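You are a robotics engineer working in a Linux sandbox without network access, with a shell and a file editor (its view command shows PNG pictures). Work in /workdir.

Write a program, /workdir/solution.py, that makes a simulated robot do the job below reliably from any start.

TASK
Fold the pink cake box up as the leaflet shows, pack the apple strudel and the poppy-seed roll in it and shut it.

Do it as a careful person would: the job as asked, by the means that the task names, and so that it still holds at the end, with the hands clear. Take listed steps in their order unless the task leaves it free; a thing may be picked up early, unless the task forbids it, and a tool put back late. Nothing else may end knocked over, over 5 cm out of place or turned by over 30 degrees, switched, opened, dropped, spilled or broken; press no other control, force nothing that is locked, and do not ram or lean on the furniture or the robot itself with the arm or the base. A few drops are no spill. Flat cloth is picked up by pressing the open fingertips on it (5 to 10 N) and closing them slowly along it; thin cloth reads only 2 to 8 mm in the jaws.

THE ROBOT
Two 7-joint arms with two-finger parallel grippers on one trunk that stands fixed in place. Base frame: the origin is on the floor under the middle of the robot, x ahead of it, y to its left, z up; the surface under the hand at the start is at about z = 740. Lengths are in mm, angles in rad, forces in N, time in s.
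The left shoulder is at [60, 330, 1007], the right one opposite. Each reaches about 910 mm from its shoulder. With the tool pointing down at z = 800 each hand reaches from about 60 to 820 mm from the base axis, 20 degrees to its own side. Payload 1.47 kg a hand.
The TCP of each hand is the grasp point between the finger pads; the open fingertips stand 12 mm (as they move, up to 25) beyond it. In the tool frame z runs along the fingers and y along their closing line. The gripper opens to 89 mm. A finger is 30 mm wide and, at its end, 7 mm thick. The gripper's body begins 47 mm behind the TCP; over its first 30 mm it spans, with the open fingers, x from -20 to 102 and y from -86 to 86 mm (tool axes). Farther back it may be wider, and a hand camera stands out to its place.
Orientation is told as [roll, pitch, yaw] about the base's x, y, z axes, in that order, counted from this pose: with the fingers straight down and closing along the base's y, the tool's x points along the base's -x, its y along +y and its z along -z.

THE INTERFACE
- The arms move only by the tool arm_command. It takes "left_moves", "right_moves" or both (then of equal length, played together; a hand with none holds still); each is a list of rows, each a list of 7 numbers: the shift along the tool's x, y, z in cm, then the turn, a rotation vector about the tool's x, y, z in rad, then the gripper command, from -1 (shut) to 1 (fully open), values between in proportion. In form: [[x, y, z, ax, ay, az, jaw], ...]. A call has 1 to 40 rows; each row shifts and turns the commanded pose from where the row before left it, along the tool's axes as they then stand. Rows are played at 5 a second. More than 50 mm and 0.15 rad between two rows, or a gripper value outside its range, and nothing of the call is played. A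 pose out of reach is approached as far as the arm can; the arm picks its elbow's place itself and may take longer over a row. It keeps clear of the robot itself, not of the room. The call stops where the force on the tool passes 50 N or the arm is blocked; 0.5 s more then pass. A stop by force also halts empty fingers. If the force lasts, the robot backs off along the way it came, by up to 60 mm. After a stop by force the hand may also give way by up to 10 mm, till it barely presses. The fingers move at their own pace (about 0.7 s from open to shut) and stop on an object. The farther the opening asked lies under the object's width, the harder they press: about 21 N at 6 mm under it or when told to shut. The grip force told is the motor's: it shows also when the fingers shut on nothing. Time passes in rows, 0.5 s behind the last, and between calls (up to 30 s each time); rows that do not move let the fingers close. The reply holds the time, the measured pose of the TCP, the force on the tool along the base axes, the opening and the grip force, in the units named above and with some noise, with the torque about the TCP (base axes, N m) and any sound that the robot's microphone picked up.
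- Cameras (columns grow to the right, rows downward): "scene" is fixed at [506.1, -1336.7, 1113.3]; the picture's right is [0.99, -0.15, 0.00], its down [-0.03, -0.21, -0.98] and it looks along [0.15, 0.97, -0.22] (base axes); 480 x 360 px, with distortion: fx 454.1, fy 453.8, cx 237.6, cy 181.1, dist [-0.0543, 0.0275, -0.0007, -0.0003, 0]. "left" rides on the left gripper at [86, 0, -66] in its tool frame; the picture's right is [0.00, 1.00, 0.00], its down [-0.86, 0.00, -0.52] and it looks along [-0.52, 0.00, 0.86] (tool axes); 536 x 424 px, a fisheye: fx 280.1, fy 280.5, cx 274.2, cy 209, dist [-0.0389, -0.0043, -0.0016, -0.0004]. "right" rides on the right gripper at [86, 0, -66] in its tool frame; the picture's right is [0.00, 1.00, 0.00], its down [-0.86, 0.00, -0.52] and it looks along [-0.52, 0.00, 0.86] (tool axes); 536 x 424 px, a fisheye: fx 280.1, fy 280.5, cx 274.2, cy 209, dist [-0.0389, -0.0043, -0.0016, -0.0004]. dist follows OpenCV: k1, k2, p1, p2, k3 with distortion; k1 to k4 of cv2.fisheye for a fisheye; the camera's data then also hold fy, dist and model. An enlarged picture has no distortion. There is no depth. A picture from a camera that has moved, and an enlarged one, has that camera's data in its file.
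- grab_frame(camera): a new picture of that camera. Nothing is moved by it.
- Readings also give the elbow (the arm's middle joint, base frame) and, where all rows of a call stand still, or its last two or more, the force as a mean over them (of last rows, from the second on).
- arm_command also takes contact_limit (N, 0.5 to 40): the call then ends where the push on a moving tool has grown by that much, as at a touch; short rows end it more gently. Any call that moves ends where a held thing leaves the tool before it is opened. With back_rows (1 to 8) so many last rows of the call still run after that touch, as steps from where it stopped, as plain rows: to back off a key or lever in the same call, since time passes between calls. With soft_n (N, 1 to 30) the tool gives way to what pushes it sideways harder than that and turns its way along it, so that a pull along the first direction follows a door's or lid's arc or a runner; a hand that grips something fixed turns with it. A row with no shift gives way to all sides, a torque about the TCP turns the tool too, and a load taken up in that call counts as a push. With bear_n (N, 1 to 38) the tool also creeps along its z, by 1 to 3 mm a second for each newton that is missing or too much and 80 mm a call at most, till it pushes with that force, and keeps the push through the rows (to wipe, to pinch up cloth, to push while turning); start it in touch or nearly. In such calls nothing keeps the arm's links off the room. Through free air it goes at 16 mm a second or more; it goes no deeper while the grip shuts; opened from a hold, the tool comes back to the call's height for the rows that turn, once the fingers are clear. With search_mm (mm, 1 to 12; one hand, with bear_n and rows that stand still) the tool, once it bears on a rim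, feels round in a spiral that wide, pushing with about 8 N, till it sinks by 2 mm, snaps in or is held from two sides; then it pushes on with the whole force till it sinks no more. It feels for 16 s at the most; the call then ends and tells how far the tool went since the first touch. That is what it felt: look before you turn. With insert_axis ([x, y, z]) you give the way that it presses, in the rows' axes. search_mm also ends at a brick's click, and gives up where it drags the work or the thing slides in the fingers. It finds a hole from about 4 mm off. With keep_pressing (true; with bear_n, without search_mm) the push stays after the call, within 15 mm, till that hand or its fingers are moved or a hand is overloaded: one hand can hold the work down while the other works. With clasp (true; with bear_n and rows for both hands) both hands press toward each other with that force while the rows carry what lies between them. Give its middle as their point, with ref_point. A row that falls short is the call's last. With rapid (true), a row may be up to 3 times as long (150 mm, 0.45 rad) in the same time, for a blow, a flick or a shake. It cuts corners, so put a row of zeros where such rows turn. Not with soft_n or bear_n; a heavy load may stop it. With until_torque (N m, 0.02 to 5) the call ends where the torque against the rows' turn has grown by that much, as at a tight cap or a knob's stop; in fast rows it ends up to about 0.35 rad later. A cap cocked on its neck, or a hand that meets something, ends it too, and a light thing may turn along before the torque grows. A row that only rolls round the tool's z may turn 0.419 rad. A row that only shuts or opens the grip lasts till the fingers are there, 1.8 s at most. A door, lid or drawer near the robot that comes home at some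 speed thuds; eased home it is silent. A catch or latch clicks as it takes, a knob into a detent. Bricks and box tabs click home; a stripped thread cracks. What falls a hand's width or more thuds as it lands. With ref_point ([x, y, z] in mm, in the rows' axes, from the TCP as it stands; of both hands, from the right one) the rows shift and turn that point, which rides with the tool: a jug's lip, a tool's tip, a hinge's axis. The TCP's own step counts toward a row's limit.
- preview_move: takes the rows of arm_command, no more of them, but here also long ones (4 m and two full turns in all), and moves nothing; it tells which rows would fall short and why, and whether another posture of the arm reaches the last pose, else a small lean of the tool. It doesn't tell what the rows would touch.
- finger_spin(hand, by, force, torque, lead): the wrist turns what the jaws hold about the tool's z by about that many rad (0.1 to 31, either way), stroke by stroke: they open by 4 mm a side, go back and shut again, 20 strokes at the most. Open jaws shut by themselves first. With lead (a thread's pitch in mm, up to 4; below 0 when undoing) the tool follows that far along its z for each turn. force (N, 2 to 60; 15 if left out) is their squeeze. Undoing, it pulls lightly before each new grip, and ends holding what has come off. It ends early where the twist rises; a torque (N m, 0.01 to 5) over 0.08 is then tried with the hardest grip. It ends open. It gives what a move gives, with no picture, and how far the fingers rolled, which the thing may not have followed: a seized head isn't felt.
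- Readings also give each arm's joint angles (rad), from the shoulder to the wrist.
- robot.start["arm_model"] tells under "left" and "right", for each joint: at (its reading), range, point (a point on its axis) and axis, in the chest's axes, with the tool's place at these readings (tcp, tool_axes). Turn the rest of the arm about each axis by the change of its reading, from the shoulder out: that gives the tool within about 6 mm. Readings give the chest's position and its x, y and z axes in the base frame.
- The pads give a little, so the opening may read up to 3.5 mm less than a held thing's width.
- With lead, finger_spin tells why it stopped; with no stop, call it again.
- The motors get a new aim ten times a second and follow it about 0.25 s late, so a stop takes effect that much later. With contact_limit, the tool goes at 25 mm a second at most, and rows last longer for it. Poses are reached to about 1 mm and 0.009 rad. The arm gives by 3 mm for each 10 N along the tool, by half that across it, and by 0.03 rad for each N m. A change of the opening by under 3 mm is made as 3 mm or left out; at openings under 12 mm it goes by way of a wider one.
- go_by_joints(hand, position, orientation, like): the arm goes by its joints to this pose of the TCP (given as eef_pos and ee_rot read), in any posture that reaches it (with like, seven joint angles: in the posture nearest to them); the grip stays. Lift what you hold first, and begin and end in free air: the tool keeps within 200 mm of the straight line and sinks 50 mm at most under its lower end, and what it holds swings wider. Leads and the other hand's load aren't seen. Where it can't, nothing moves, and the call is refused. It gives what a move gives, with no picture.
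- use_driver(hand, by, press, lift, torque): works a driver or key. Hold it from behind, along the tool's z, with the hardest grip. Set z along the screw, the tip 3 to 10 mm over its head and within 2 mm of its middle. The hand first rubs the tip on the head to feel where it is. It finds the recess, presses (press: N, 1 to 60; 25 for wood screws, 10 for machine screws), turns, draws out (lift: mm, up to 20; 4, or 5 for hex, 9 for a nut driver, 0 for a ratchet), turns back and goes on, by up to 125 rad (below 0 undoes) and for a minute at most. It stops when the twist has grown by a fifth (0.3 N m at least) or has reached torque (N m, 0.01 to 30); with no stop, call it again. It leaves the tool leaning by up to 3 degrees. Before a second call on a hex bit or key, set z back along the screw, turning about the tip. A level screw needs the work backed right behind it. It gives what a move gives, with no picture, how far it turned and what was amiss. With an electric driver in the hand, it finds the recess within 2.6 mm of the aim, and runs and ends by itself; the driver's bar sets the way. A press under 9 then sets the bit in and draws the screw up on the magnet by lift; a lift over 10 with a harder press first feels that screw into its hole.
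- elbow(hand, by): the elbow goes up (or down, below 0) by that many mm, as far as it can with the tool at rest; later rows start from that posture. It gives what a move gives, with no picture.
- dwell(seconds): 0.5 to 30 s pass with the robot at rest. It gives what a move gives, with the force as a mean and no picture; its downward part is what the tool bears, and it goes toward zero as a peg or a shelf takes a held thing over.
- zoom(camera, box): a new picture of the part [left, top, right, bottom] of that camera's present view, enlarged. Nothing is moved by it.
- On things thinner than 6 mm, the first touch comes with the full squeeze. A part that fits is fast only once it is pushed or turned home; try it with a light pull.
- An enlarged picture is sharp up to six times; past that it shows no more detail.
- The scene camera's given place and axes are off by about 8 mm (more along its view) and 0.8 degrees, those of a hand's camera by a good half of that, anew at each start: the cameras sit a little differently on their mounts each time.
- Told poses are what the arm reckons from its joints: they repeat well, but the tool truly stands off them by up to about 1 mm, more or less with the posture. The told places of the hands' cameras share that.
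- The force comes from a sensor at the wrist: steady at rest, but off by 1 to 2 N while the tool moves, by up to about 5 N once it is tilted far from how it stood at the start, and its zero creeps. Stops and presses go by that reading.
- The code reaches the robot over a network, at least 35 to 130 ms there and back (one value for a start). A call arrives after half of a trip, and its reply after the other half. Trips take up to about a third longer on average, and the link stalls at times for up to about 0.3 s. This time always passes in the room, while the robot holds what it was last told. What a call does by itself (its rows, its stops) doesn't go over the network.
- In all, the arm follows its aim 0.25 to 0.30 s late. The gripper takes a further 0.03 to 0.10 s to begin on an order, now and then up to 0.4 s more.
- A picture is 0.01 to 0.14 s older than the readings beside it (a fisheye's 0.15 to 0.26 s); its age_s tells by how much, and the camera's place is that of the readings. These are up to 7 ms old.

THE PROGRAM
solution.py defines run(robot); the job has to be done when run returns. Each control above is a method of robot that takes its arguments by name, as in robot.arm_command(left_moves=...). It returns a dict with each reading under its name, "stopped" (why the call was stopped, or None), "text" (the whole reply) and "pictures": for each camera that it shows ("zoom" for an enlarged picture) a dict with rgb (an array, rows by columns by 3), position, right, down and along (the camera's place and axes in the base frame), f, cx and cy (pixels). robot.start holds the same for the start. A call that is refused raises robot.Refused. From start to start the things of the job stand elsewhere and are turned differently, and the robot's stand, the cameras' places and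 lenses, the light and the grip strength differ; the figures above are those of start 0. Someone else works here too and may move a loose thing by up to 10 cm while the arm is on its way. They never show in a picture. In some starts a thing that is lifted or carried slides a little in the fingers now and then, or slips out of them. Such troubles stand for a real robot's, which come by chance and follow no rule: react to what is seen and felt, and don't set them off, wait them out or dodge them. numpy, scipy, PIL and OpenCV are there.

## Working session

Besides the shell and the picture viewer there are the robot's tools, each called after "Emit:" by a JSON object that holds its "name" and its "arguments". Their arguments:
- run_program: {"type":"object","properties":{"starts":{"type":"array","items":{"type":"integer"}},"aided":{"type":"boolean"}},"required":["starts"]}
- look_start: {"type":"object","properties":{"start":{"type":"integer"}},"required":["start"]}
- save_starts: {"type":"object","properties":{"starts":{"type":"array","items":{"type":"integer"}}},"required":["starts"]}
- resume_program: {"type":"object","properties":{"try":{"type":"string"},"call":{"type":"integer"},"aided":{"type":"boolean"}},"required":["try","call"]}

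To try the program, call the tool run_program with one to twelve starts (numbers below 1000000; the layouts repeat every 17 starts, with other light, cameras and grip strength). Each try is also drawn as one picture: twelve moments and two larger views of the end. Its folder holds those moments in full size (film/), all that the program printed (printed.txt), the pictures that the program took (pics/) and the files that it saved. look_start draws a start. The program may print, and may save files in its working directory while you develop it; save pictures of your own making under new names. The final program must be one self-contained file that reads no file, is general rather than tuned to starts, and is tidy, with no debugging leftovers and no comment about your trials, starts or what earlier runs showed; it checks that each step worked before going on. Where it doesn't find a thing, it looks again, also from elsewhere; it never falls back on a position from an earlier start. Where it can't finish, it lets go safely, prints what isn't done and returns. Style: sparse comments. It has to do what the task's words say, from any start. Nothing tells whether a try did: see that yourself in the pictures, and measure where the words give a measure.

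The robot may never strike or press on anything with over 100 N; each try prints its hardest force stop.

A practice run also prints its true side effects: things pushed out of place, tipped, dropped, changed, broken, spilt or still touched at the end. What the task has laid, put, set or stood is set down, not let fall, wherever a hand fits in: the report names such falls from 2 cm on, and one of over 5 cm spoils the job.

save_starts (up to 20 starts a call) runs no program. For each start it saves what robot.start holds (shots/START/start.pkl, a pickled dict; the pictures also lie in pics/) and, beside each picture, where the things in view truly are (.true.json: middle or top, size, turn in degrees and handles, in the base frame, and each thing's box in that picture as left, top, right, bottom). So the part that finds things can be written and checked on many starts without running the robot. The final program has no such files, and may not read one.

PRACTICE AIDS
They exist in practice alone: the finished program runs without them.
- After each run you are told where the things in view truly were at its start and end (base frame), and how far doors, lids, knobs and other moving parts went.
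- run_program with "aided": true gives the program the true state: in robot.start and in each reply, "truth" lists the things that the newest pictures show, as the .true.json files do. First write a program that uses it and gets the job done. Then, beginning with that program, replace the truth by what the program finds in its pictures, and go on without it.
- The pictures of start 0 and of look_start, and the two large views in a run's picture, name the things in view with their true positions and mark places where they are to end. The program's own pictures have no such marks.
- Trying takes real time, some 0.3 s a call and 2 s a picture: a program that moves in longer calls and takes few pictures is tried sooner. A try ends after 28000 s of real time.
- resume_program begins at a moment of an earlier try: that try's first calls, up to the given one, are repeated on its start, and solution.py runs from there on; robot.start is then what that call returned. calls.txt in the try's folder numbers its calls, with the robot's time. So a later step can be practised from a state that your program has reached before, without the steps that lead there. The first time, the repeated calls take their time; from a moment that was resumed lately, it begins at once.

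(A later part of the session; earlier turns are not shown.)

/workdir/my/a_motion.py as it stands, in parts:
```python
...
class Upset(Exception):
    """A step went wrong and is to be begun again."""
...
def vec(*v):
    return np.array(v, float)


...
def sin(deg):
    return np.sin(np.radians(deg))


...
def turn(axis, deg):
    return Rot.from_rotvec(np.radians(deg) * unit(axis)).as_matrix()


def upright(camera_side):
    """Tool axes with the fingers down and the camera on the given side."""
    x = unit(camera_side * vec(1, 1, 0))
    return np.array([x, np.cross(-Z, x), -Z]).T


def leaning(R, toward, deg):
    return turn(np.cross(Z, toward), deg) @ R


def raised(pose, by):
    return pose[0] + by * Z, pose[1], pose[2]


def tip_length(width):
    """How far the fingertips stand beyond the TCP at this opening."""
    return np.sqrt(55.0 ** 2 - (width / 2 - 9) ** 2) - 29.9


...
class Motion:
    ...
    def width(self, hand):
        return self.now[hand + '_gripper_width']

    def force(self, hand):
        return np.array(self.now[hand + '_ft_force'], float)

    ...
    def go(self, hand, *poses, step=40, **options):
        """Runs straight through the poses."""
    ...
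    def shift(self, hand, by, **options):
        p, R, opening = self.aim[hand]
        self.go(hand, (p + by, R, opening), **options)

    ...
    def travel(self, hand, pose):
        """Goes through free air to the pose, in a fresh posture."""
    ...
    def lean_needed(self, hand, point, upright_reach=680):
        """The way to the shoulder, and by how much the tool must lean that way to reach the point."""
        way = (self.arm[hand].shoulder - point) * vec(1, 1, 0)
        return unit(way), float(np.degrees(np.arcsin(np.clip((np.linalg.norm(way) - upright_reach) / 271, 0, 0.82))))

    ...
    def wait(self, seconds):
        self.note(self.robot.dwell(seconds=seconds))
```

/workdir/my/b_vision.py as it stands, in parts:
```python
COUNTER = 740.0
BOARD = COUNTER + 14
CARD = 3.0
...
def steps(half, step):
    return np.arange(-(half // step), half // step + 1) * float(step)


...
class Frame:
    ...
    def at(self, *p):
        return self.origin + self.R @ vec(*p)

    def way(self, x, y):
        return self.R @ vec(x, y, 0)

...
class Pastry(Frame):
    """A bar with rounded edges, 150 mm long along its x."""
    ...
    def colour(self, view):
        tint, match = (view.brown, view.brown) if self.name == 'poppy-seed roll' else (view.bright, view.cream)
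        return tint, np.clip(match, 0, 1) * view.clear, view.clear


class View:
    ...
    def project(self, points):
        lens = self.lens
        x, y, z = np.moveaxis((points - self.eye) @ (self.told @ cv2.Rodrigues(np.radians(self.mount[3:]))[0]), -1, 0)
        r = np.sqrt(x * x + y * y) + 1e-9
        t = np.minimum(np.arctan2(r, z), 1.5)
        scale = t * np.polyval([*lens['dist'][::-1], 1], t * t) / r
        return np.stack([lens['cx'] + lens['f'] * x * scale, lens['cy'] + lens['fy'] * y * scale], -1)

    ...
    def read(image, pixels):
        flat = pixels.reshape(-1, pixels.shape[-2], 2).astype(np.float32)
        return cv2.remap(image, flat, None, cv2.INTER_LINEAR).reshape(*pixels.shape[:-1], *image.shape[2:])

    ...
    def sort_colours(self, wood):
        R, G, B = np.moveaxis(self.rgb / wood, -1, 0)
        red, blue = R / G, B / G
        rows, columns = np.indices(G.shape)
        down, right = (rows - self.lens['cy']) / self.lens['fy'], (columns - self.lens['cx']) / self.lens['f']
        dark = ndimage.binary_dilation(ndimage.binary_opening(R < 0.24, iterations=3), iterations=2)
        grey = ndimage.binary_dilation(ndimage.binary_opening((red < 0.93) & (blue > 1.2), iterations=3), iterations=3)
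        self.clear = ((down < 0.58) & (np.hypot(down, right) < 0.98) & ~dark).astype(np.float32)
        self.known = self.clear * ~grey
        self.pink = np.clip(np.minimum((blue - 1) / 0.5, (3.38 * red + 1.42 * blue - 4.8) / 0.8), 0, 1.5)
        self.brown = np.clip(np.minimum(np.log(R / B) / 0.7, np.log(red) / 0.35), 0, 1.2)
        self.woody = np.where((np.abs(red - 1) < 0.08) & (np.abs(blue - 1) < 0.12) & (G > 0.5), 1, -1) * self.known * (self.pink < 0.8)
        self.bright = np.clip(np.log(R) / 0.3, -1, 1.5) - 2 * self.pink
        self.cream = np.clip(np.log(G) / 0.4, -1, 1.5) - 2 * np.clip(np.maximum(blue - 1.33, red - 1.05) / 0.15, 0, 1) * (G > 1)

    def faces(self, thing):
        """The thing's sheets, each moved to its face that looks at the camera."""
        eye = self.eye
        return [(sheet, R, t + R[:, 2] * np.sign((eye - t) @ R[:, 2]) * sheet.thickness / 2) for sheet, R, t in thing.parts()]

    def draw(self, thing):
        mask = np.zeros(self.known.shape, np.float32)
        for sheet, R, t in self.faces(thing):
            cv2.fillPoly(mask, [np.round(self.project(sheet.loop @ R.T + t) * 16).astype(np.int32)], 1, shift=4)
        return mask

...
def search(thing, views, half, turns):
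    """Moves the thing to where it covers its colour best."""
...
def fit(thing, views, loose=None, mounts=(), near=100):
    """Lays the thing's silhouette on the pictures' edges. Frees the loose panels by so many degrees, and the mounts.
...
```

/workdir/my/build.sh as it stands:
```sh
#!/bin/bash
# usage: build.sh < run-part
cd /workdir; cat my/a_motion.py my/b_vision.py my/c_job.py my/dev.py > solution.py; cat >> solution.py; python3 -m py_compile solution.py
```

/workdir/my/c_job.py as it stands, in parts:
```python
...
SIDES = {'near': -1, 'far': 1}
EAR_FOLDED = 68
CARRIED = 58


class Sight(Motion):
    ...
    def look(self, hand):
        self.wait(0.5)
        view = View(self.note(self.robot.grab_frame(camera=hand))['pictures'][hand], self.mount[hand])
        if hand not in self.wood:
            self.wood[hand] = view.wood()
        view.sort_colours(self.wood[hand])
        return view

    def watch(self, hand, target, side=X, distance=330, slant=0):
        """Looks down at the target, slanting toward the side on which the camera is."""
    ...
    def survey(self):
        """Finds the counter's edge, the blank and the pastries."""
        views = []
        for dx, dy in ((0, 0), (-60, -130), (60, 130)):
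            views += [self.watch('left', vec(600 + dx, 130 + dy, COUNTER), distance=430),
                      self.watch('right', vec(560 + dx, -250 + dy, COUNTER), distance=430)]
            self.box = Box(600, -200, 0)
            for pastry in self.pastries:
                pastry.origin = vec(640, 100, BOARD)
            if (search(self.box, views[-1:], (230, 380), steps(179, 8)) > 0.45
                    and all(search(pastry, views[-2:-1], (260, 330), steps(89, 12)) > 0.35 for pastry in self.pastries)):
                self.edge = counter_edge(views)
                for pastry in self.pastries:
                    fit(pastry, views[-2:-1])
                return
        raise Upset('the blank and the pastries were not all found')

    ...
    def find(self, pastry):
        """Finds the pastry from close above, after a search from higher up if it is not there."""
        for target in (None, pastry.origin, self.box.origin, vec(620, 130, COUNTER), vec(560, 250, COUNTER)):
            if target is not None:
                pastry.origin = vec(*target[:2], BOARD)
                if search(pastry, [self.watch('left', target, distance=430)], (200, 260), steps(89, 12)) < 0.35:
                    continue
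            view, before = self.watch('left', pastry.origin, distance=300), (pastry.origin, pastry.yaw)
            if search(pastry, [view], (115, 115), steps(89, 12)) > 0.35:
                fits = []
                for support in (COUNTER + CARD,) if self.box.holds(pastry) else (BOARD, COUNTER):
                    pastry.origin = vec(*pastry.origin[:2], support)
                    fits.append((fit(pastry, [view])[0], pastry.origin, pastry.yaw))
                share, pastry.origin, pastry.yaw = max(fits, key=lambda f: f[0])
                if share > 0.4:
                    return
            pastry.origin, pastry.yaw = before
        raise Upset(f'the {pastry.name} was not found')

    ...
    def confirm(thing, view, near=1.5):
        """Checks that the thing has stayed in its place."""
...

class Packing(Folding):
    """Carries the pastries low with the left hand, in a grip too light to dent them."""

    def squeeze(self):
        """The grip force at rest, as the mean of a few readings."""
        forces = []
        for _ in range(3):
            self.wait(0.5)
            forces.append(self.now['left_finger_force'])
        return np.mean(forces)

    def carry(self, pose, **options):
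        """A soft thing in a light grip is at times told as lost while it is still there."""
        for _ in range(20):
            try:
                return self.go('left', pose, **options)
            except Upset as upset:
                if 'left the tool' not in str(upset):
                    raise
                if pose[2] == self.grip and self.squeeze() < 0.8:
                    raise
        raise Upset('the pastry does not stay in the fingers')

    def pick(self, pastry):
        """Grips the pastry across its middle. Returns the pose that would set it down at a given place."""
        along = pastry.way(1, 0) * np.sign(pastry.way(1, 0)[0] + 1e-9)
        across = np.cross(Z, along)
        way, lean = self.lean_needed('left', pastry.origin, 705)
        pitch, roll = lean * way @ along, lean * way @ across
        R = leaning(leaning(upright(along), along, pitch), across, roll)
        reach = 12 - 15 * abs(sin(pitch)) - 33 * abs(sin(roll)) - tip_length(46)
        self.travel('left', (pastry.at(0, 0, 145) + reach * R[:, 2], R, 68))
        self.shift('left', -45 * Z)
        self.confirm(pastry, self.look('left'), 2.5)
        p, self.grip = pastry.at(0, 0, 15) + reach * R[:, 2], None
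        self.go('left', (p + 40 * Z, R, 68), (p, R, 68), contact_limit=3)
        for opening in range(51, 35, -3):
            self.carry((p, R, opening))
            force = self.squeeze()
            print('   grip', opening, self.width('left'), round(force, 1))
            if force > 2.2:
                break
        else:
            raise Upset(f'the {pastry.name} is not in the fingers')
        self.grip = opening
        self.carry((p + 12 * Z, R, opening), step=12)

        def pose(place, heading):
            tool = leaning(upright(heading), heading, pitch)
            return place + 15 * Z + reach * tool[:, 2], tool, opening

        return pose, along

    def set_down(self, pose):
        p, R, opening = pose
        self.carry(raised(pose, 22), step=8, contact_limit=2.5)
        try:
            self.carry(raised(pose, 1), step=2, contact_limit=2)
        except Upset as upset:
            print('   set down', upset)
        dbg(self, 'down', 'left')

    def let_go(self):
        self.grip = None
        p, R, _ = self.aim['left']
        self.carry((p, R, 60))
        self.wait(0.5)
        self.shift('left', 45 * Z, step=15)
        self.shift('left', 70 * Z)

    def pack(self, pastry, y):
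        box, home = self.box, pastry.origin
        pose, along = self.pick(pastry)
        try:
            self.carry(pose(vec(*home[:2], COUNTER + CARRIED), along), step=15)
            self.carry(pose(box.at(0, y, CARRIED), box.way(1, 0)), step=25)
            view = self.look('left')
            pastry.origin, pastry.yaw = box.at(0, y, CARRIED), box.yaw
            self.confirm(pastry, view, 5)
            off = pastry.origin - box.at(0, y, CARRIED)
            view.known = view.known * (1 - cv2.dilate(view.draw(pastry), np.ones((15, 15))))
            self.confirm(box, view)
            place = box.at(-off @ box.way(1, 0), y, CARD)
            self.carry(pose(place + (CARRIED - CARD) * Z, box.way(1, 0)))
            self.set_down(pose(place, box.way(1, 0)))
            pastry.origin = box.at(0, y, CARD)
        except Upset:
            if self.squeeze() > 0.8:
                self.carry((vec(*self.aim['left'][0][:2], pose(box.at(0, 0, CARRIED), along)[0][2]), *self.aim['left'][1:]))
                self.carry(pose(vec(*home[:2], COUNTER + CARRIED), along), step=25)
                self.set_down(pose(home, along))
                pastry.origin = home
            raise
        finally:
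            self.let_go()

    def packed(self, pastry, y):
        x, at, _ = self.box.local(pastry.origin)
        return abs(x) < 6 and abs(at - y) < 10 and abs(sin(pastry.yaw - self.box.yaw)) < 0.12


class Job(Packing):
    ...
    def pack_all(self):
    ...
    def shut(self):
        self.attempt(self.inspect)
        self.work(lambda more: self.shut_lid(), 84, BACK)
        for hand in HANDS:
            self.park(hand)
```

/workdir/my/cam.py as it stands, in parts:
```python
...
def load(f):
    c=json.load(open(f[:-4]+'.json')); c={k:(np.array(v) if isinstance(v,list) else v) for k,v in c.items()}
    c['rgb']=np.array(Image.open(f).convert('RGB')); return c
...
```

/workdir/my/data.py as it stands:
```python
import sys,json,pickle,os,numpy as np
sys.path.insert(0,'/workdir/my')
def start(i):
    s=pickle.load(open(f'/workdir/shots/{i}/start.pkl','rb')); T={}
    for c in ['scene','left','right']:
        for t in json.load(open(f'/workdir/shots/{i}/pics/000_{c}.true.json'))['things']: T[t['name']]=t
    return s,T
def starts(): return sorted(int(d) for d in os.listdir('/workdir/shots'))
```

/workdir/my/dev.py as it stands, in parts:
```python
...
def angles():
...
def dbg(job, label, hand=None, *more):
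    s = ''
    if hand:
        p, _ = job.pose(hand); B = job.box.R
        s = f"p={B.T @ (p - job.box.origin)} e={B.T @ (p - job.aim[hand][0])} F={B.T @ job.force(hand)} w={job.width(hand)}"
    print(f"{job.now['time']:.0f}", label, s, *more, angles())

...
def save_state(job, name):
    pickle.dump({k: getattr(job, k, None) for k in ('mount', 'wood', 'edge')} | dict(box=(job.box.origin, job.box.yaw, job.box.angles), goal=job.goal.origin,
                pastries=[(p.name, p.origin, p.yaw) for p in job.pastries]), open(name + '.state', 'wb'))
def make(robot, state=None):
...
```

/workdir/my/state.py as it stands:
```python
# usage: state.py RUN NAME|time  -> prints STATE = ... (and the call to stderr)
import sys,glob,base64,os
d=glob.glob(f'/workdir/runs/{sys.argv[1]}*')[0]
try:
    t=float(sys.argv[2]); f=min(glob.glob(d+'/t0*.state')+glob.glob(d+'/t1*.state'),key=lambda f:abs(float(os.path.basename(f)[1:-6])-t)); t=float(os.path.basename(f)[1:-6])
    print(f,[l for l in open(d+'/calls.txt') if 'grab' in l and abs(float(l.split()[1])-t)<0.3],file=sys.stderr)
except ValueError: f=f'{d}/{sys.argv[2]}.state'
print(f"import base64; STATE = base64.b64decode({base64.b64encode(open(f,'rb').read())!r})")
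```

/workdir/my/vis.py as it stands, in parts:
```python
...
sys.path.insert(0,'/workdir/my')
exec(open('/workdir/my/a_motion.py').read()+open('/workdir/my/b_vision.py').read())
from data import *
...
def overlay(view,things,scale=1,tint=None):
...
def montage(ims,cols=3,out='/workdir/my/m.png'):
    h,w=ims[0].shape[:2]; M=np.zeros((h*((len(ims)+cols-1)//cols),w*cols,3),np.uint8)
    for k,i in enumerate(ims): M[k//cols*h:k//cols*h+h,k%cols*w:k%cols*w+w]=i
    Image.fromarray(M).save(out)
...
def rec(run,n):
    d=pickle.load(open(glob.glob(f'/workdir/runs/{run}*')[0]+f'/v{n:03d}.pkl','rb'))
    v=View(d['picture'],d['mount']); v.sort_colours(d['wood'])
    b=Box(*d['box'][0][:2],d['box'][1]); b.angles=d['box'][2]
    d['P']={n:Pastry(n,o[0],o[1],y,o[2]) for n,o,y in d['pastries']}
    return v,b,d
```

View /workdir/my/m.png

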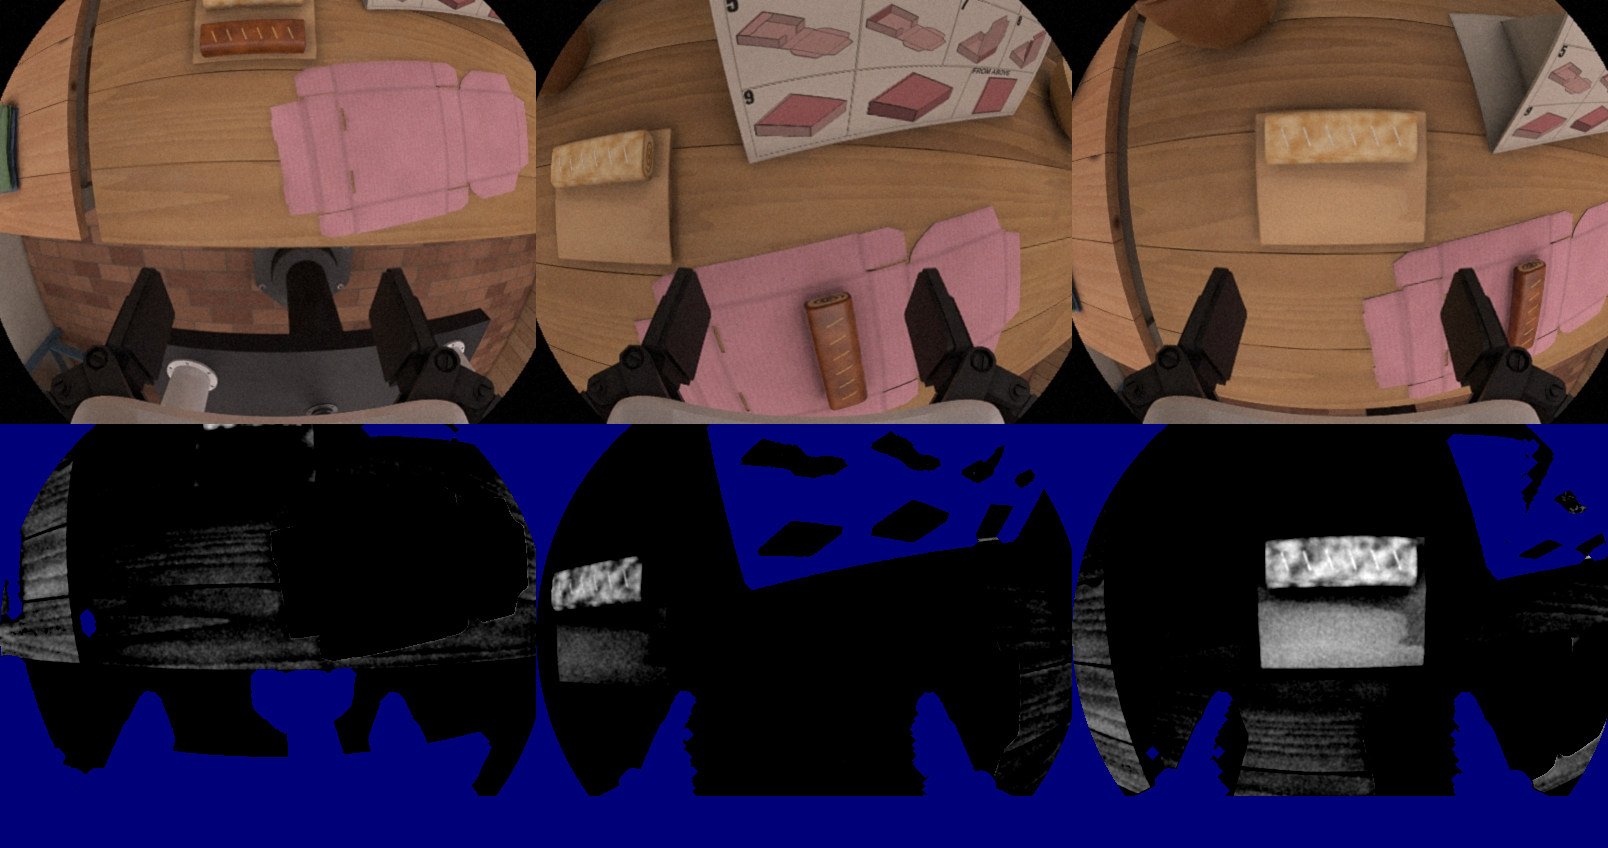

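```bash
cd /workdir; python3 - <<'EOF'
s=open('my/b_vision.py').read()
s=s.replace("""        return tint, np.clip(match, 0, 1) * view.clear, view.clear""","""        return tint, np.clip(match, 0, 1) * view.known, view.clear""")
a=s.index("        self.bright = "); b=s.index("    def faces(self")
s=s[:a]+"""        exposure = np.median(np.r_[G[self.woody > 0], 1])
        self.bright = np.clip(np.log(R / exposure) / 0.3, -1, 2) - 2 * self.pink
        self.cream = np.log(G / exposure) / 0.4 - 3 * np.clip(np.maximum(blue - 1.33, red - 1.05) / 0.15, 0, 1)

"""+s[b:]
open('my/b_vision.py','w').write(s)
s=open('my/c_job.py').read()
s=s.replace("self.watch('left', vec(600 + dx, 130 + dy, COUNTER), distance=430)","self.watch('left', vec(670 + dx, 130 + dy, COUNTER), distance=460)")
s=s.replace("fits.append((fit(pastry, [view])[0], pastry.origin, pastry.yaw))","fits.append((fit(pastry, [view])[0] - 0.1 * (support == COUNTER), pastry.origin, pastry.yaw))")
a=s.index("class Packing(Folding):"); b=s.index("    def packed(self")
s=s[:a]+'''class Packing(Folding):
    """Carries the pastries low with the left hand, in a grip too light to dent them."""

    def gripping(self):
        forces = []
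        for _ in range(4):
            self.wait(0.5)
            forces.append(self.now['left_finger_force'])
        print('   grip', self.width('left'), np.round(np.mean(forces), 1), self.force('left'))
        return np.mean(forces) > 0.7 and abs(self.width('left') - GRIP) < 6

    def carry(self, *poses, **options):
        """A soft thing in a light grip is at times told as lost while it is still there."""
        for _ in range(12):
            try:
                return self.go('left', *poses, **options)
            except Upset as upset:
                if 'left the tool' not in str(upset):
                    raise
                if poses[-1][2] != GRIP:
                    return
                if not self.gripping():
                    break
                poses = poses[np.argmin([np.linalg.norm(p - self.aim['left'][0]) for p, _, _ in poses]):]
        raise Upset('the pastry is not in the fingers')

    def tool_for(self, place, yaw, pitch):
        """Tool axes for a grip across a pastry, pitched along it and rolled as far as the reach needs, and that roll."""
        along, across = turn(Z, yaw).T[:2]
        wrist = (place - self.arm['left'].shoulder) * vec(1, 1, 0) - 271 * sin(pitch) * along
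        inward = -across * np.sign(across @ wrist + 1e-9)
        roll = next((a for a in range(25) if np.linalg.norm(wrist + 271 * sin(a) * inward) < 700), 25)
        return leaning(leaning(upright(along), -along, pitch), inward, roll), roll

    def touch_down(self, pose, leeway, **options):
        """Lowers the hand to the pose, or until it is borne a little above it."""
        try:
            self.carry(pose, **options)
        except Upset:
            if self.aim['left'][0][2] > pose[0][2] + leeway:
                raise
            self.shift('left', 1.5 * Z)

    def pack(self, pastry, y):
        box, slot = self.box, self.box.at(0, y, 0)
        if pastry.way(1, 0) @ (pastry.origin - self.arm['left'].shoulder) < 0:
            pastry.yaw += 180
        pastry.yaw = (pastry.yaw + 180) % 360 - 180
        leans = [(self.lean_needed('left', p, 695), along) for p, along in ((pastry.origin, pastry.way(1, 0)), (slot, box.way(1, 0)))]
        pitch = max(-lean * way @ along for (way, lean), along in leans)
        reach = 12 - 15 * sin(pitch) - 33 * sin(self.tool_for(pastry.origin, pastry.yaw, pitch)[1]) - tip_length(GRIP)

        def hand(place, yaw, height=None, opening=GRIP):
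            """The pose in which the pastry lies at the place, or is carried over it at the height."""
            R, roll = self.tool_for(place, yaw, pitch)
            if height is not None:
                place = vec(*place[:2], COUNTER + height + 26 * sin(roll))
            return place + 15 * Z + reach * R[:, 2], R, opening

        def between(start, end):
            return [hand(start[0] + s * (end[0] - start[0]), start[1] + s * (end[1] - start[1]), CARRIED) for s in np.linspace(0, 1, 7)]

        def set_down(place, yaw):
            self.carry(raised(hand(place, yaw), 22), step=8, contact_limit=2.5)
            self.touch_down(hand(place, yaw), 20, step=2, contact_limit=2)
            dbg(self, 'down', 'left')
            pastry.origin, pastry.yaw = place, yaw

        self.travel('left', hand(pastry.origin, pastry.yaw, 150, 68))
        self.go('left', hand(pastry.origin, pastry.yaw, 100, 68))
        self.confirm(pastry, self.look('left'), 2.5)
        home = pastry.origin, pastry.yaw
        self.go('left', hand(*home, 70, 68))
        self.touch_down(hand(*home, opening=68), 15, contact_limit=3)
        try:
            self.carry((*self.aim['left'][:2], GRIP))
            if not self.gripping():
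                raise Upset(f'the {pastry.name} is not in the fingers')
            self.carry(raised(self.aim['left'], 12), hand(*home, CARRIED), step=12)
            self.carry(*between(home, (slot, box.yaw)), step=25)
            pastry.origin, pastry.yaw = held = box.at(0, y, CARRIED), box.yaw
            view = self.look('left')
            self.confirm(pastry, view, 4)
            ahead = (pastry.origin - held[0]) @ box.way(1, 0)
            view.known = view.known * (1 - cv2.dilate(view.draw(pastry), np.ones((15, 15))))
            self.confirm(box, view)
            self.carry(hand(box.at(-ahead, y, 0), box.yaw, CARRIED))
            set_down(box.at(-ahead, y, CARD), box.yaw)
        except Upset:
            p, R, _ = self.aim['left']
            if self.gripping():
                self.carry(*between((p, np.degrees(np.arctan2(R[1, 0], R[0, 0]))), home), step=25)
                set_down(*home)
            raise
        finally:
            self.carry((*self.aim['left'][:2], 60))
            self.wait(0.5)
            self.shift('left', 45 * Z, step=15)
            self.shift('left', 70 * Z)

'''+s[b:]
s=s.replace("CARRIED = 58\n","CARRIED = 64\nGRIP = 46\n")
open('my/c_job.py','w').write(s)
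EOF
cat > my/t6.py <<'EOF'
exec(open('/workdir/my/vis.py').read())
import os
for run in sorted(glob.glob('/workdir/runs/05[5-9]*'))+sorted(glob.glob('/workdir/runs/0[6-9]*')):
    for f in sorted(glob.glob(run+'/v*.pkl')):
        d=pickle.load(open(f,'rb'))
        if d['hand']!='left' or not (d['who'].endswith('find') or 'survey' in d['who']): continue
        v,b,d=rec(os.path.basename(run),int(f[-7:-4])); s=f[14:]+' '+d['who'][-6:]
        for k in ('apple strudel','poppy-seed roll'):
            P=Pastry(k,640,100,0,BOARD); sc=search(P,[v],(260,330),steps(89,12)); T=d['truth'].get(k)
            s+=f" | {k[:5]} {sc:.2f} {np.linalg.norm(P.origin[:2]-T['centre'][:2]):4.0f} {'*' if k in d['fresh'] else ' '}"
        print(s)
EOF
python3 my/t6.py
```

```text
055_start0/v001.pkl survey | apple 0.57    6 * | poppy 0.61    8 *
055_start0/v038.pkl k_find | apple 0.90    8 * | poppy 0.43    9 *
055_start15/v001.pkl survey | apple 0.76    3 * | poppy 0.51   18 *
055_start15/v034.pkl k_find | apple 0.75   11 * | poppy 0.42   10 *
056_start15/v001.pkl find | apple 0.75   11 * | poppy 0.42    9 *
056_start15/v004.pkl find | apple 0.81    5 * | poppy 0.37    8 *
057_start0/v001.pkl survey | apple 0.58   21 * | poppy 0.59    8 *
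057_start0/v006.pkl f_find | apple 0.90    8 * | poppy 0.43    9 *
057_start0/v008.pkl f_find | apple 0.89    8 * | poppy 0.45    6 *
057_start0/v010.pkl f_find | apple 0.90   10 * | poppy 0.45    6 *
057_start0/v012.pkl f_find | apple 0.90    8 * | poppy 0.46    6 *
057_start6/v001.pkl survey | apple 0.20  389 * | poppy 0.63    8 *
057_start6/v006.pkl f_find | apple 0.88    5 * | poppy 0.48    8 *
057_start6/v009.pkl f_find | apple 0.46   99 * | poppy 0.34    4 *
057_start6/v010.pkl f_find | apple 0.80    5 * | poppy 0.28    4 *
057_start6/v011.pkl f_find | apple 0.46   97 * | poppy 0.30   13 *
057_start6/v012.pkl f_find | apple 0.84    9 * | poppy 0.19   30 *
057_start6/v013.pkl f_find | apple 0.84   11 * | poppy 0.09  417 *
057_start6/v014.pkl f_find | apple 0.78    7 * | poppy 0.16   31 *
057_start6/v015.pkl f_find | apple 0.79    5 * | poppy 0.36   26 *
057_start6/v017.pkl f_find | apple 0.75    8 * | poppy 0.36   26 *
```

```bash
cd /workdir; cat > my/t4.py <<'EOF'
exec(open('/workdir/my/vis.py').read())
ims=[];L=(('057_start6',10),('057_start6',15),('056_start15',4))
for f in (None,lambda v:v.brown,lambda v:np.clip(np.log(v.red)/0.22,0,1)-1.5*v.pink):
  for run,n in L:
    v,b,d=rec(run,n); R,G,B=np.moveaxis(v.rgb/d['wood'],-1,0); v.red=R/G
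    ims.append(overlay(v,[],1,f and f(v)))
    if f is None:
        T=d['truth']['poppy-seed roll']; P=Pastry('',*T['centre'][:2],T['yaw']+90,T['centre'][2]-15)
        px=v.project(np.array([P.at(x,y,30) for x in range(-60,61,5) for y in (-12,0,12)]))
        print([np.percentile(v.read(i,px),(10,50,90)).round(2).tolist() for i in (R/G,B/G,G,v.pink)])
montage(ims)
EOF
python3 my/t4.py
```

```text
[[1.1, 1.19, 1.25], [0.97, 1.04, 1.16], [0.62, 0.68, 0.8], [0.0, 0.08, 0.31]]
[[1.14, 1.21, 1.25], [0.97, 1.05, 1.11], [0.69, 0.75, 0.84], [0.0, 0.12, 0.21]]
[[1.02, 1.12, 1.26], [0.99, 1.11, 1.22], [0.61, 0.73, 0.91], [0.0, 0.22, 0.44]]
```

View /workdir/my/m.png

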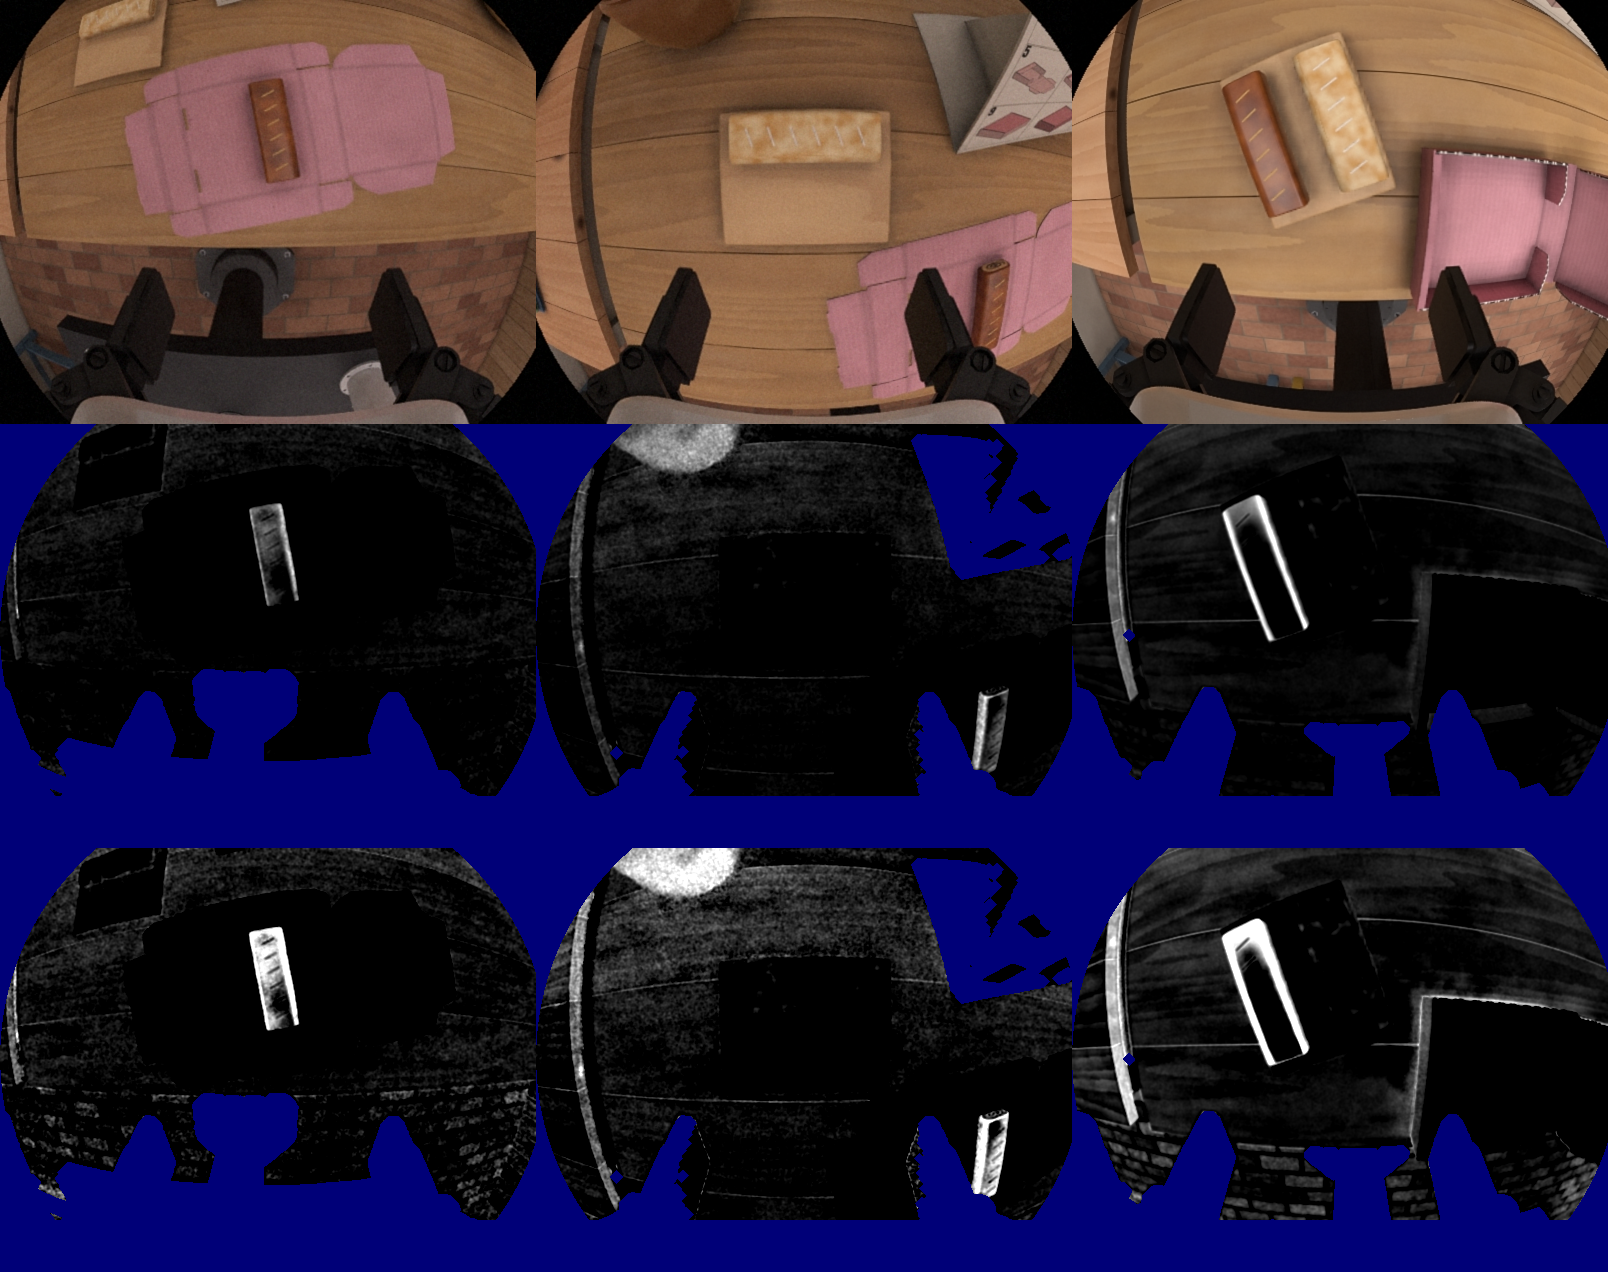

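```bash
cd /workdir; python3 - <<'EOF'
s=open('my/b_vision.py').read()
s=s.replace("""        self.brown = np.clip(np.minimum(np.log(R / B) / 0.7, np.log(red) / 0.35), 0, 1.2)
""","""        brown = np.clip(np.minimum(np.log(R / B) / 0.55, np.log(red) / 0.3), 0, 1.2)
        glossy = cv2.morphologyEx(cv2.blur(brown, (3, 3)), cv2.MORPH_CLOSE, cv2.getStructuringElement(cv2.MORPH_ELLIPSE, (45, 45)))
        self.brown = np.maximum(brown, glossy * np.clip((red - 0.98) / 0.06, 0, 1) * (self.pink < 0.7) * (G < 1.1))
""")
open('my/b_vision.py','w').write(s)
EOF
python3 my/t6.py; cat > my/t4.py <<'EOF'
exec(open('/workdir/my/vis.py').read())
ims=[];L=(('057_start6',10),('057_start6',15),('056_start15',4),('057_start0',1),('057_start0',7),('057_start6',8))
for run,n in L:
    v,b,d=rec(run,n)
    ims.append(overlay(v,[],1,v.brown))
montage(ims)
EOF
python3 my/t4.py
```

```text
055_start0/v001.pkl survey | apple 0.57    6 * | poppy 0.94    2 *
055_start0/v038.pkl k_find | apple 0.90    8 * | poppy 0.94    6 *
055_start15/v001.pkl survey | apple 0.76    3 * | poppy 0.93   13 *
055_start15/v034.pkl k_find | apple 0.75   11 * | poppy 0.95    5 *
056_start15/v001.pkl find | apple 0.75   11 * | poppy 0.93    9 *
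056_start15/v004.pkl find | apple 0.81    5 * | poppy 0.94    2 *
057_start0/v001.pkl survey | apple 0.58   21 * | poppy 0.94    2 *
057_start0/v006.pkl f_find | apple 0.90    8 * | poppy 0.93    6 *
057_start0/v008.pkl f_find | apple 0.89    8 * | poppy 0.95    4 *
057_start0/v010.pkl f_find | apple 0.90   10 * | poppy 0.95    4 *
057_start0/v012.pkl f_find | apple 0.90    8 * | poppy 0.94    4 *
057_start6/v001.pkl survey | apple 0.20  389 * | poppy 0.91    6 *
057_start6/v006.pkl f_find | apple 0.88    5 * | poppy 0.91    8 *
057_start6/v009.pkl f_find | apple 0.46   99 * | poppy 0.75    5 *
057_start6/v010.pkl f_find | apple 0.80    5 * | poppy 0.70    5 *
057_start6/v011.pkl f_find | apple 0.46   97 * | poppy 0.72    5 *
057_start6/v012.pkl f_find | apple 0.84    9 * | poppy 0.52   31 *
057_start6/v013.pkl f_find | apple 0.84   11 * | poppy 0.24  471 *
057_start6/v014.pkl f_find | apple 0.78    7 * | poppy 0.52   19 *
057_start6/v015.pkl f_find | apple 0.79    5 * | poppy 0.59   27 *
057_start6/v017.pkl f_find | apple 0.75    8 * | poppy 0.60   24 *
```

View /workdir/my/m.png

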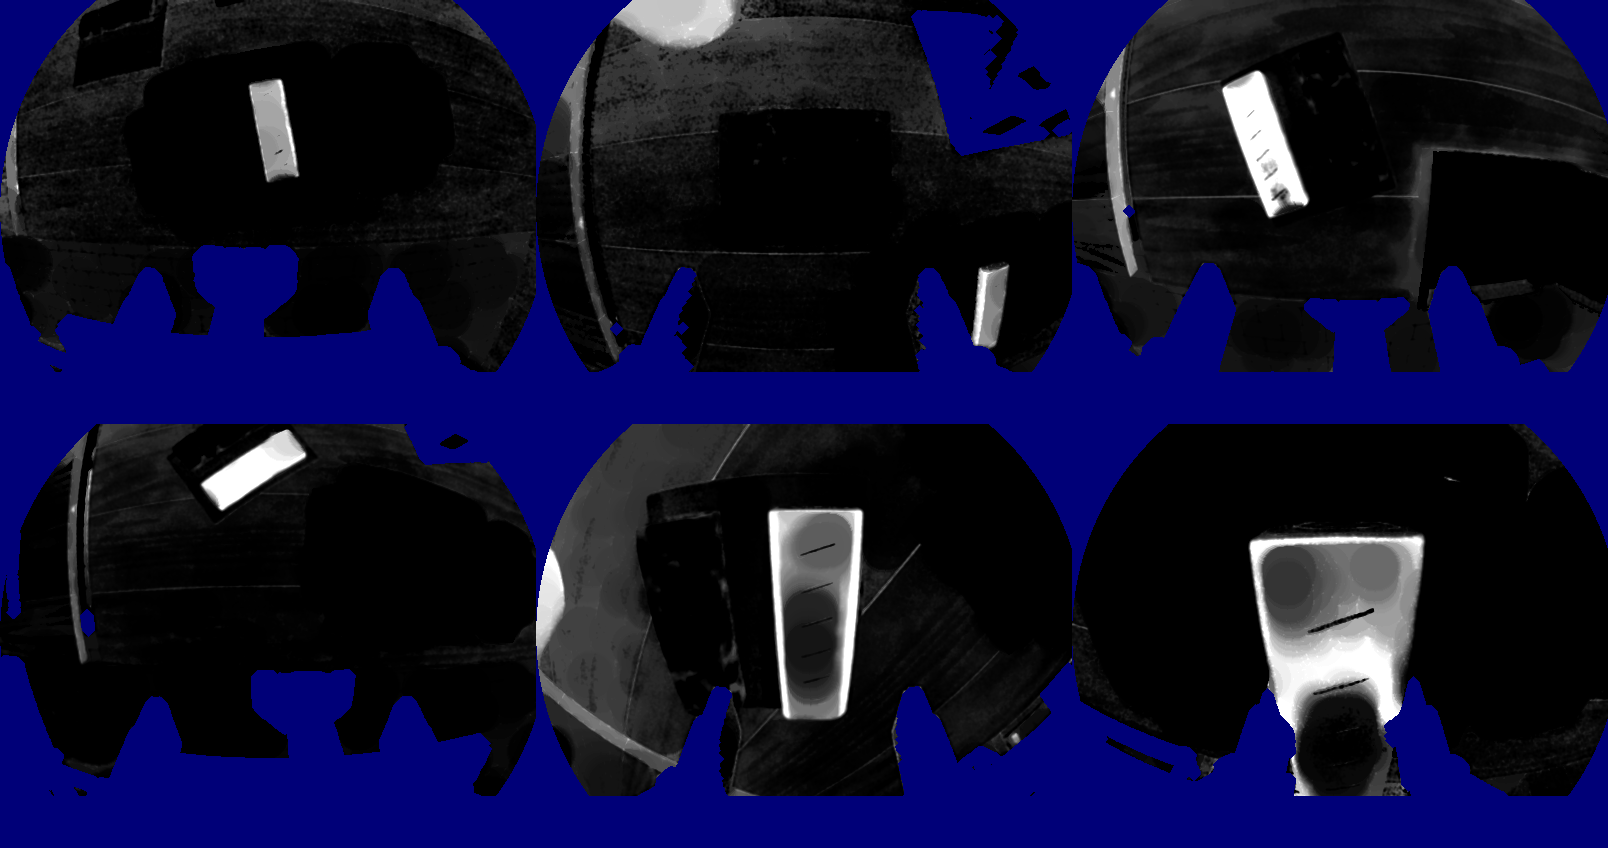

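```bash
cd /workdir; sed -i 's/steps(89, 12)) > 0.35/steps(89, 12)) > 0.5/; s/steps(89, 12)) < 0.35/steps(89, 12)) < 0.5/' my/c_job.py; grep -n "steps(89" my/c_job.py; python3 my/state.py 055_start0 620 >/dev/null; (python3 my/state.py 055_start0 lid; cat <<'EOF'
def run(robot):
    job=make(robot,STATE)
    job.box.angles.update({f'{s} {p}':90.0 for s in SIDES for p in ('side','front ear')})
    job.pack_all(); save_state(job,'packed')
    job.shut()
EOF
) | my/build.sh
```

```text
50:                    and all(search(pastry, views[-2:-1], (260, 330), steps(89, 12)) > 0.5 for pastry in self.pastries)):
89:                if search(pastry, [self.watch('left', target, distance=430)], (200, 260), steps(89, 12)) < 0.5:
92:            if search(pastry, [view], (115, 115), steps(89, 12)) > 0.5:/workdir/runs/055_start0/t00620.1.state ['320 620.2 s grab_frame\n']
```

Emit:
{"name": "resume_program", "arguments": {"try": "055_start0", "call": 320, "aided": true}}

```text
start 0: the program crashed; ended at 1683 s after 220 calls; force stops 0; side effects: none; picture: runs/060_start0/film.png
truly, at the start (base frame, mm): pink cake box middle [607.0, -113.0, 741.0], turned 175.0 degrees; apple strudel middle [800.0, 210.0, 769.0], turned -145.0 degrees; pink cake box inside top [607.0, -115.0, 743.0], turned 175.0 degrees; poppy-seed roll middle [731.0, 162.0, 769.0], turned -145.0 degrees; pink cake box right front ear middle [502.0, 18.0, 741.0], turned to -0.0 degrees (shut 90.0, open 0.0); pink cake box right back ear middle [482.0, -223.0, 741.0], turned to 0.0 degrees (shut 90.0, open 0.0); pink cake box right side middle [492.0, -104.0, 741.0], turned to 0.0 degrees (shut 90.0, open 0.0); pink cake box inner wall middle [622.0, 61.0, 741.0], turned to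 0.0 degrees (shut 90.0, open 0.0); pink cake box right lid wing middle [481.0, -343.0, 741.0], turned to 0.0 degrees (shut 90.0, open 0.0); pink cake box wall top middle [619.0, 34.0, 741.0], turned to -0.0 degrees (shut 90.0, open 0.0); pink cake box front wall middle [617.0, 7.0, 741.0], turned to -0.0 degrees (shut 90.0, open 0.0); pink cake box back wall middle [597.0, -234.0, 741.0], turned to -0.0 degrees (shut 90.0, open 0.0); pink cake box lid middle [587.0, -349.0, 741.0], turned to 0.0 degrees (shut 90.0, open 0.0); cooling board middle [765.0, 186.0, 747.0], turned -145.0 degrees; pink cake box left back ear middle [712.0, -243.0, 741.0], turned to 0.0 degrees (shut 90.0, open 0.0); pink cake box lid flap middle [578.0, -459.0, 741.0], turned to 0.0 degrees (shut 90.0, open 0.0)
truly, at the end (base frame, mm): pink cake box middle [534.0, -123.0, 741.0], turned 179.0 degrees; apple strudel middle [532.0, -91.0, 758.0], turned -91.0 degrees; pink cake box lid flap middle [533.0, -171.0, 942.0], turned to 101.0 degrees (shut 90.0, open 0.0); pink cake box right lid wing middle [445.0, -199.0, 863.0], turned to 87.9 degrees (shut 90.0, open 0.0); pink cake box lid middle [532.0, -218.0, 866.0], turned to 57.4 degrees (shut 90.0, open 0.0); pink cake box left lid wing middle [617.0, -201.0, 863.0], turned to 96.9 degrees (shut 90.0, open 0.0); pink cake box right back ear middle [468.0, -216.0, 766.0], turned to 87.0 degrees (shut 90.0, open 0.0); pink cake box right side middle [442.0, -121.0, 766.0], turned to 89.8 degrees (shut 90.0, open 0.0); pink cake box back wall middle [532.0, -234.0, 761.0], turned to 51.9 degrees (shut 90.0, open 0.0); pink cake box left back ear middle [597.0, -218.0, 765.0], turned to 87.1 degrees (shut 90.0, open 0.0); pink cake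 box wall top middle [535.0, -29.0, 790.0], turned to 89.8 degrees (shut 90.0, open 0.0); pink cake box left side middle [625.0, -124.0, 766.0], turned to 89.9 degrees (shut 90.0, open 0.0); pink cake box inner wall middle [535.0, -33.0, 766.0], turned to 89.3 degrees (shut 90.0, open 0.0); pink cake box front wall middle [535.0, -26.0, 766.0], turned to 89.4 degrees (shut 90.0, open 0.0)
truly, parts that move: pink cake box right front ear turns from 90 (shut) to 0 (open) degrees: -0 at the start, -68.9 to 162.2 on the way, 89.6 at the end; pink cake box right back ear turns from 90 (shut) to 0 (open) degrees: 0 at the start, -68.9 to 162.7 on the way, 87 at the end; pink cake box right side turns from 90 (shut) to 0 (open) degrees: 0 at the start, 0 to 157.8 on the way, 89.8 at the end; pink cake box inner wall turns from 90 (shut) to 0 (open) degrees: 0 at the start, 0 to 108.9 on the way, 89.3 at the end; pink cake box right lid wing turns from 90 (shut) to 0 (open) degrees: 0 at the start, 0 to 156.6 on the way, 87.9 at the end; pink cake box wall top turns from 90 (shut) to 0 (open) degrees: -0 at the start, -0 to 97.7 on the way, 89.8 at the end; pink cake box front wall turns from 90 (shut) to 0 (open) degrees: -0 at the start, -0.1 to 90.6 on the way, 89.4 at the end; pink cake box back wall turns from 90 (shut) to 0 (open) degrees: -0 at the start, -0.2 to 90.5 on the way, 51.9 at the end
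.5 -80.9  97.9] e=[ 1.5 -0.4  3.1] F=[ 1.2 -3.2  3.1] w=0.0 lid=61 bwall=83 Lbear=89 |534 -121 -1
1246 lid down p=[  0.1 -67.3  89.1] e=[0.1 0.7 0.4] F=[-0.2 -2.   0.9] w=0.0 lid=76 Rbear=89 bwall=86 |533 -123 -1
1247 lid down p=[  0.3 -58.4  81.7] e=[0.3 0.4 0. ] F=[ 0.1 -2.3  0.8] w=0.0 lid=83 bwall=90 |533 -123 -1
1249 lid down p=[ -0.1 -53.6  75.3] e=[-0.1  0.4  0.9] F=[-0.4 -2.7  2.1] w=0.0 lid=90 |533 -123 -1
1253 pressed p=[-0.7 59.3 69. ] e=[2.1 1.  6.6] F=[-0.1 -1.5 10.3] w=0.0 lid=92 |533 -123 -1
1436 waited p=[-0.4 58.9 69. ] e=[2.4 0.7 6.6] F=[ 0.3 -2.2 10.6] w=0.0 walltop=90 innerwall=89 |533 -124 -1
    v19 pink  share=0.97 doubt=1.5 err=[0.6 0.  0.3] near back ear=82/87 far back ear=83/87
    v20 pink  share=0.88 doubt=1.2 err=[-0.8 -1.3  0.1]
1472 lid up p=[  -0.4 -165.8   79.6] e=[-0.4 -0.1 -0.7] F=[ 0.3 -2.3  1. ] w=0.0 lid=57 Rbear=87 bwall=52 Lbear=87 |533 -124 -1
1474 wall up p=[   0.2 -131.6   96.3] e=[ 0.2  0.  -0.1] F=[ 0.3 -2.8  1.1] w=0.0 bwall=55 |533 -124 -1
1475 wall up p=[   0.5 -111.9  100.2] e=[ 0.5 -1.6  1. ] F=[ 0.6 -5.8  2.3] w=0.0 lid=61 Rbear=91 bwall=63 Lbear=91 |534 -121 -1
1477 wall up p=[  1.4 -93.  101.4] e=[ 1.4 -1.   3.7] F=[ 0.9 -5.4  4.9] w=0.0 lid=58 Rbear=101 bwall=75 Lbear=101 |535 -119 0
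1478 wall up p=[  0.1 -80.5  94.8] e=[ 0.1 -0.   0. ] F=[ 0.2 -2.7  1. ] w=0.0 lid=66 Rbear=89 bwall=83 Lbear=89 |533 -122 -1
1479 lid down p=[  0.  -68.1  89. ] e=[ 0.  -0.1  0.3] F=[ 0.  -3.1  1.4] w=0.0 lid=76 bwall=86 |533 -122 -1
1480 lid down p=[  0.2 -58.7  82. ] e=[0.2 0.1 0.3] F=[ 0.3 -2.7  1.5] w=0.0 lid=83 bwall=89 |533 -122 -1
1482 lid down p=[ -0.1 -54.3  75.2] e=[-0.1 -0.3  0.8] F=[-0.2 -3.8  2.8] w=0.0 lid=90 |533 -122 -1
1486 pressed p=[-1.2 59.3 69.2] e=[1.6 1.  6.8] F=[ 0.  -2.1 10.9] w=0.0 lid=93 |533 -122 -1
1669 waited p=[-1.  59.1 69.2] e=[1.8 0.8 6.8] F=[-0.1 -2.3 10.7] w=0.0  |534 -123 -1
    v21 pink  share=0.97 doubt=1.5 err=[-0.2  0.1  0.2] near back ear=82/87
Traceback (most recent call last):
  File "solution.py", line 1195, in run
    job.shut()
    ~~~~~~~~^^
  File "solution.py", line 1097, in shut
    self.work(lambda more: self.shut_lid(), 84, BACK)
    ~~~~~~~~~^^^^^^^^^^^^^^^^^^^^^^^^^^^^^^^^^^^^^^^^
  File "solution.py", line 1051, in work
    raise Failed
<run_path>.Failed
```

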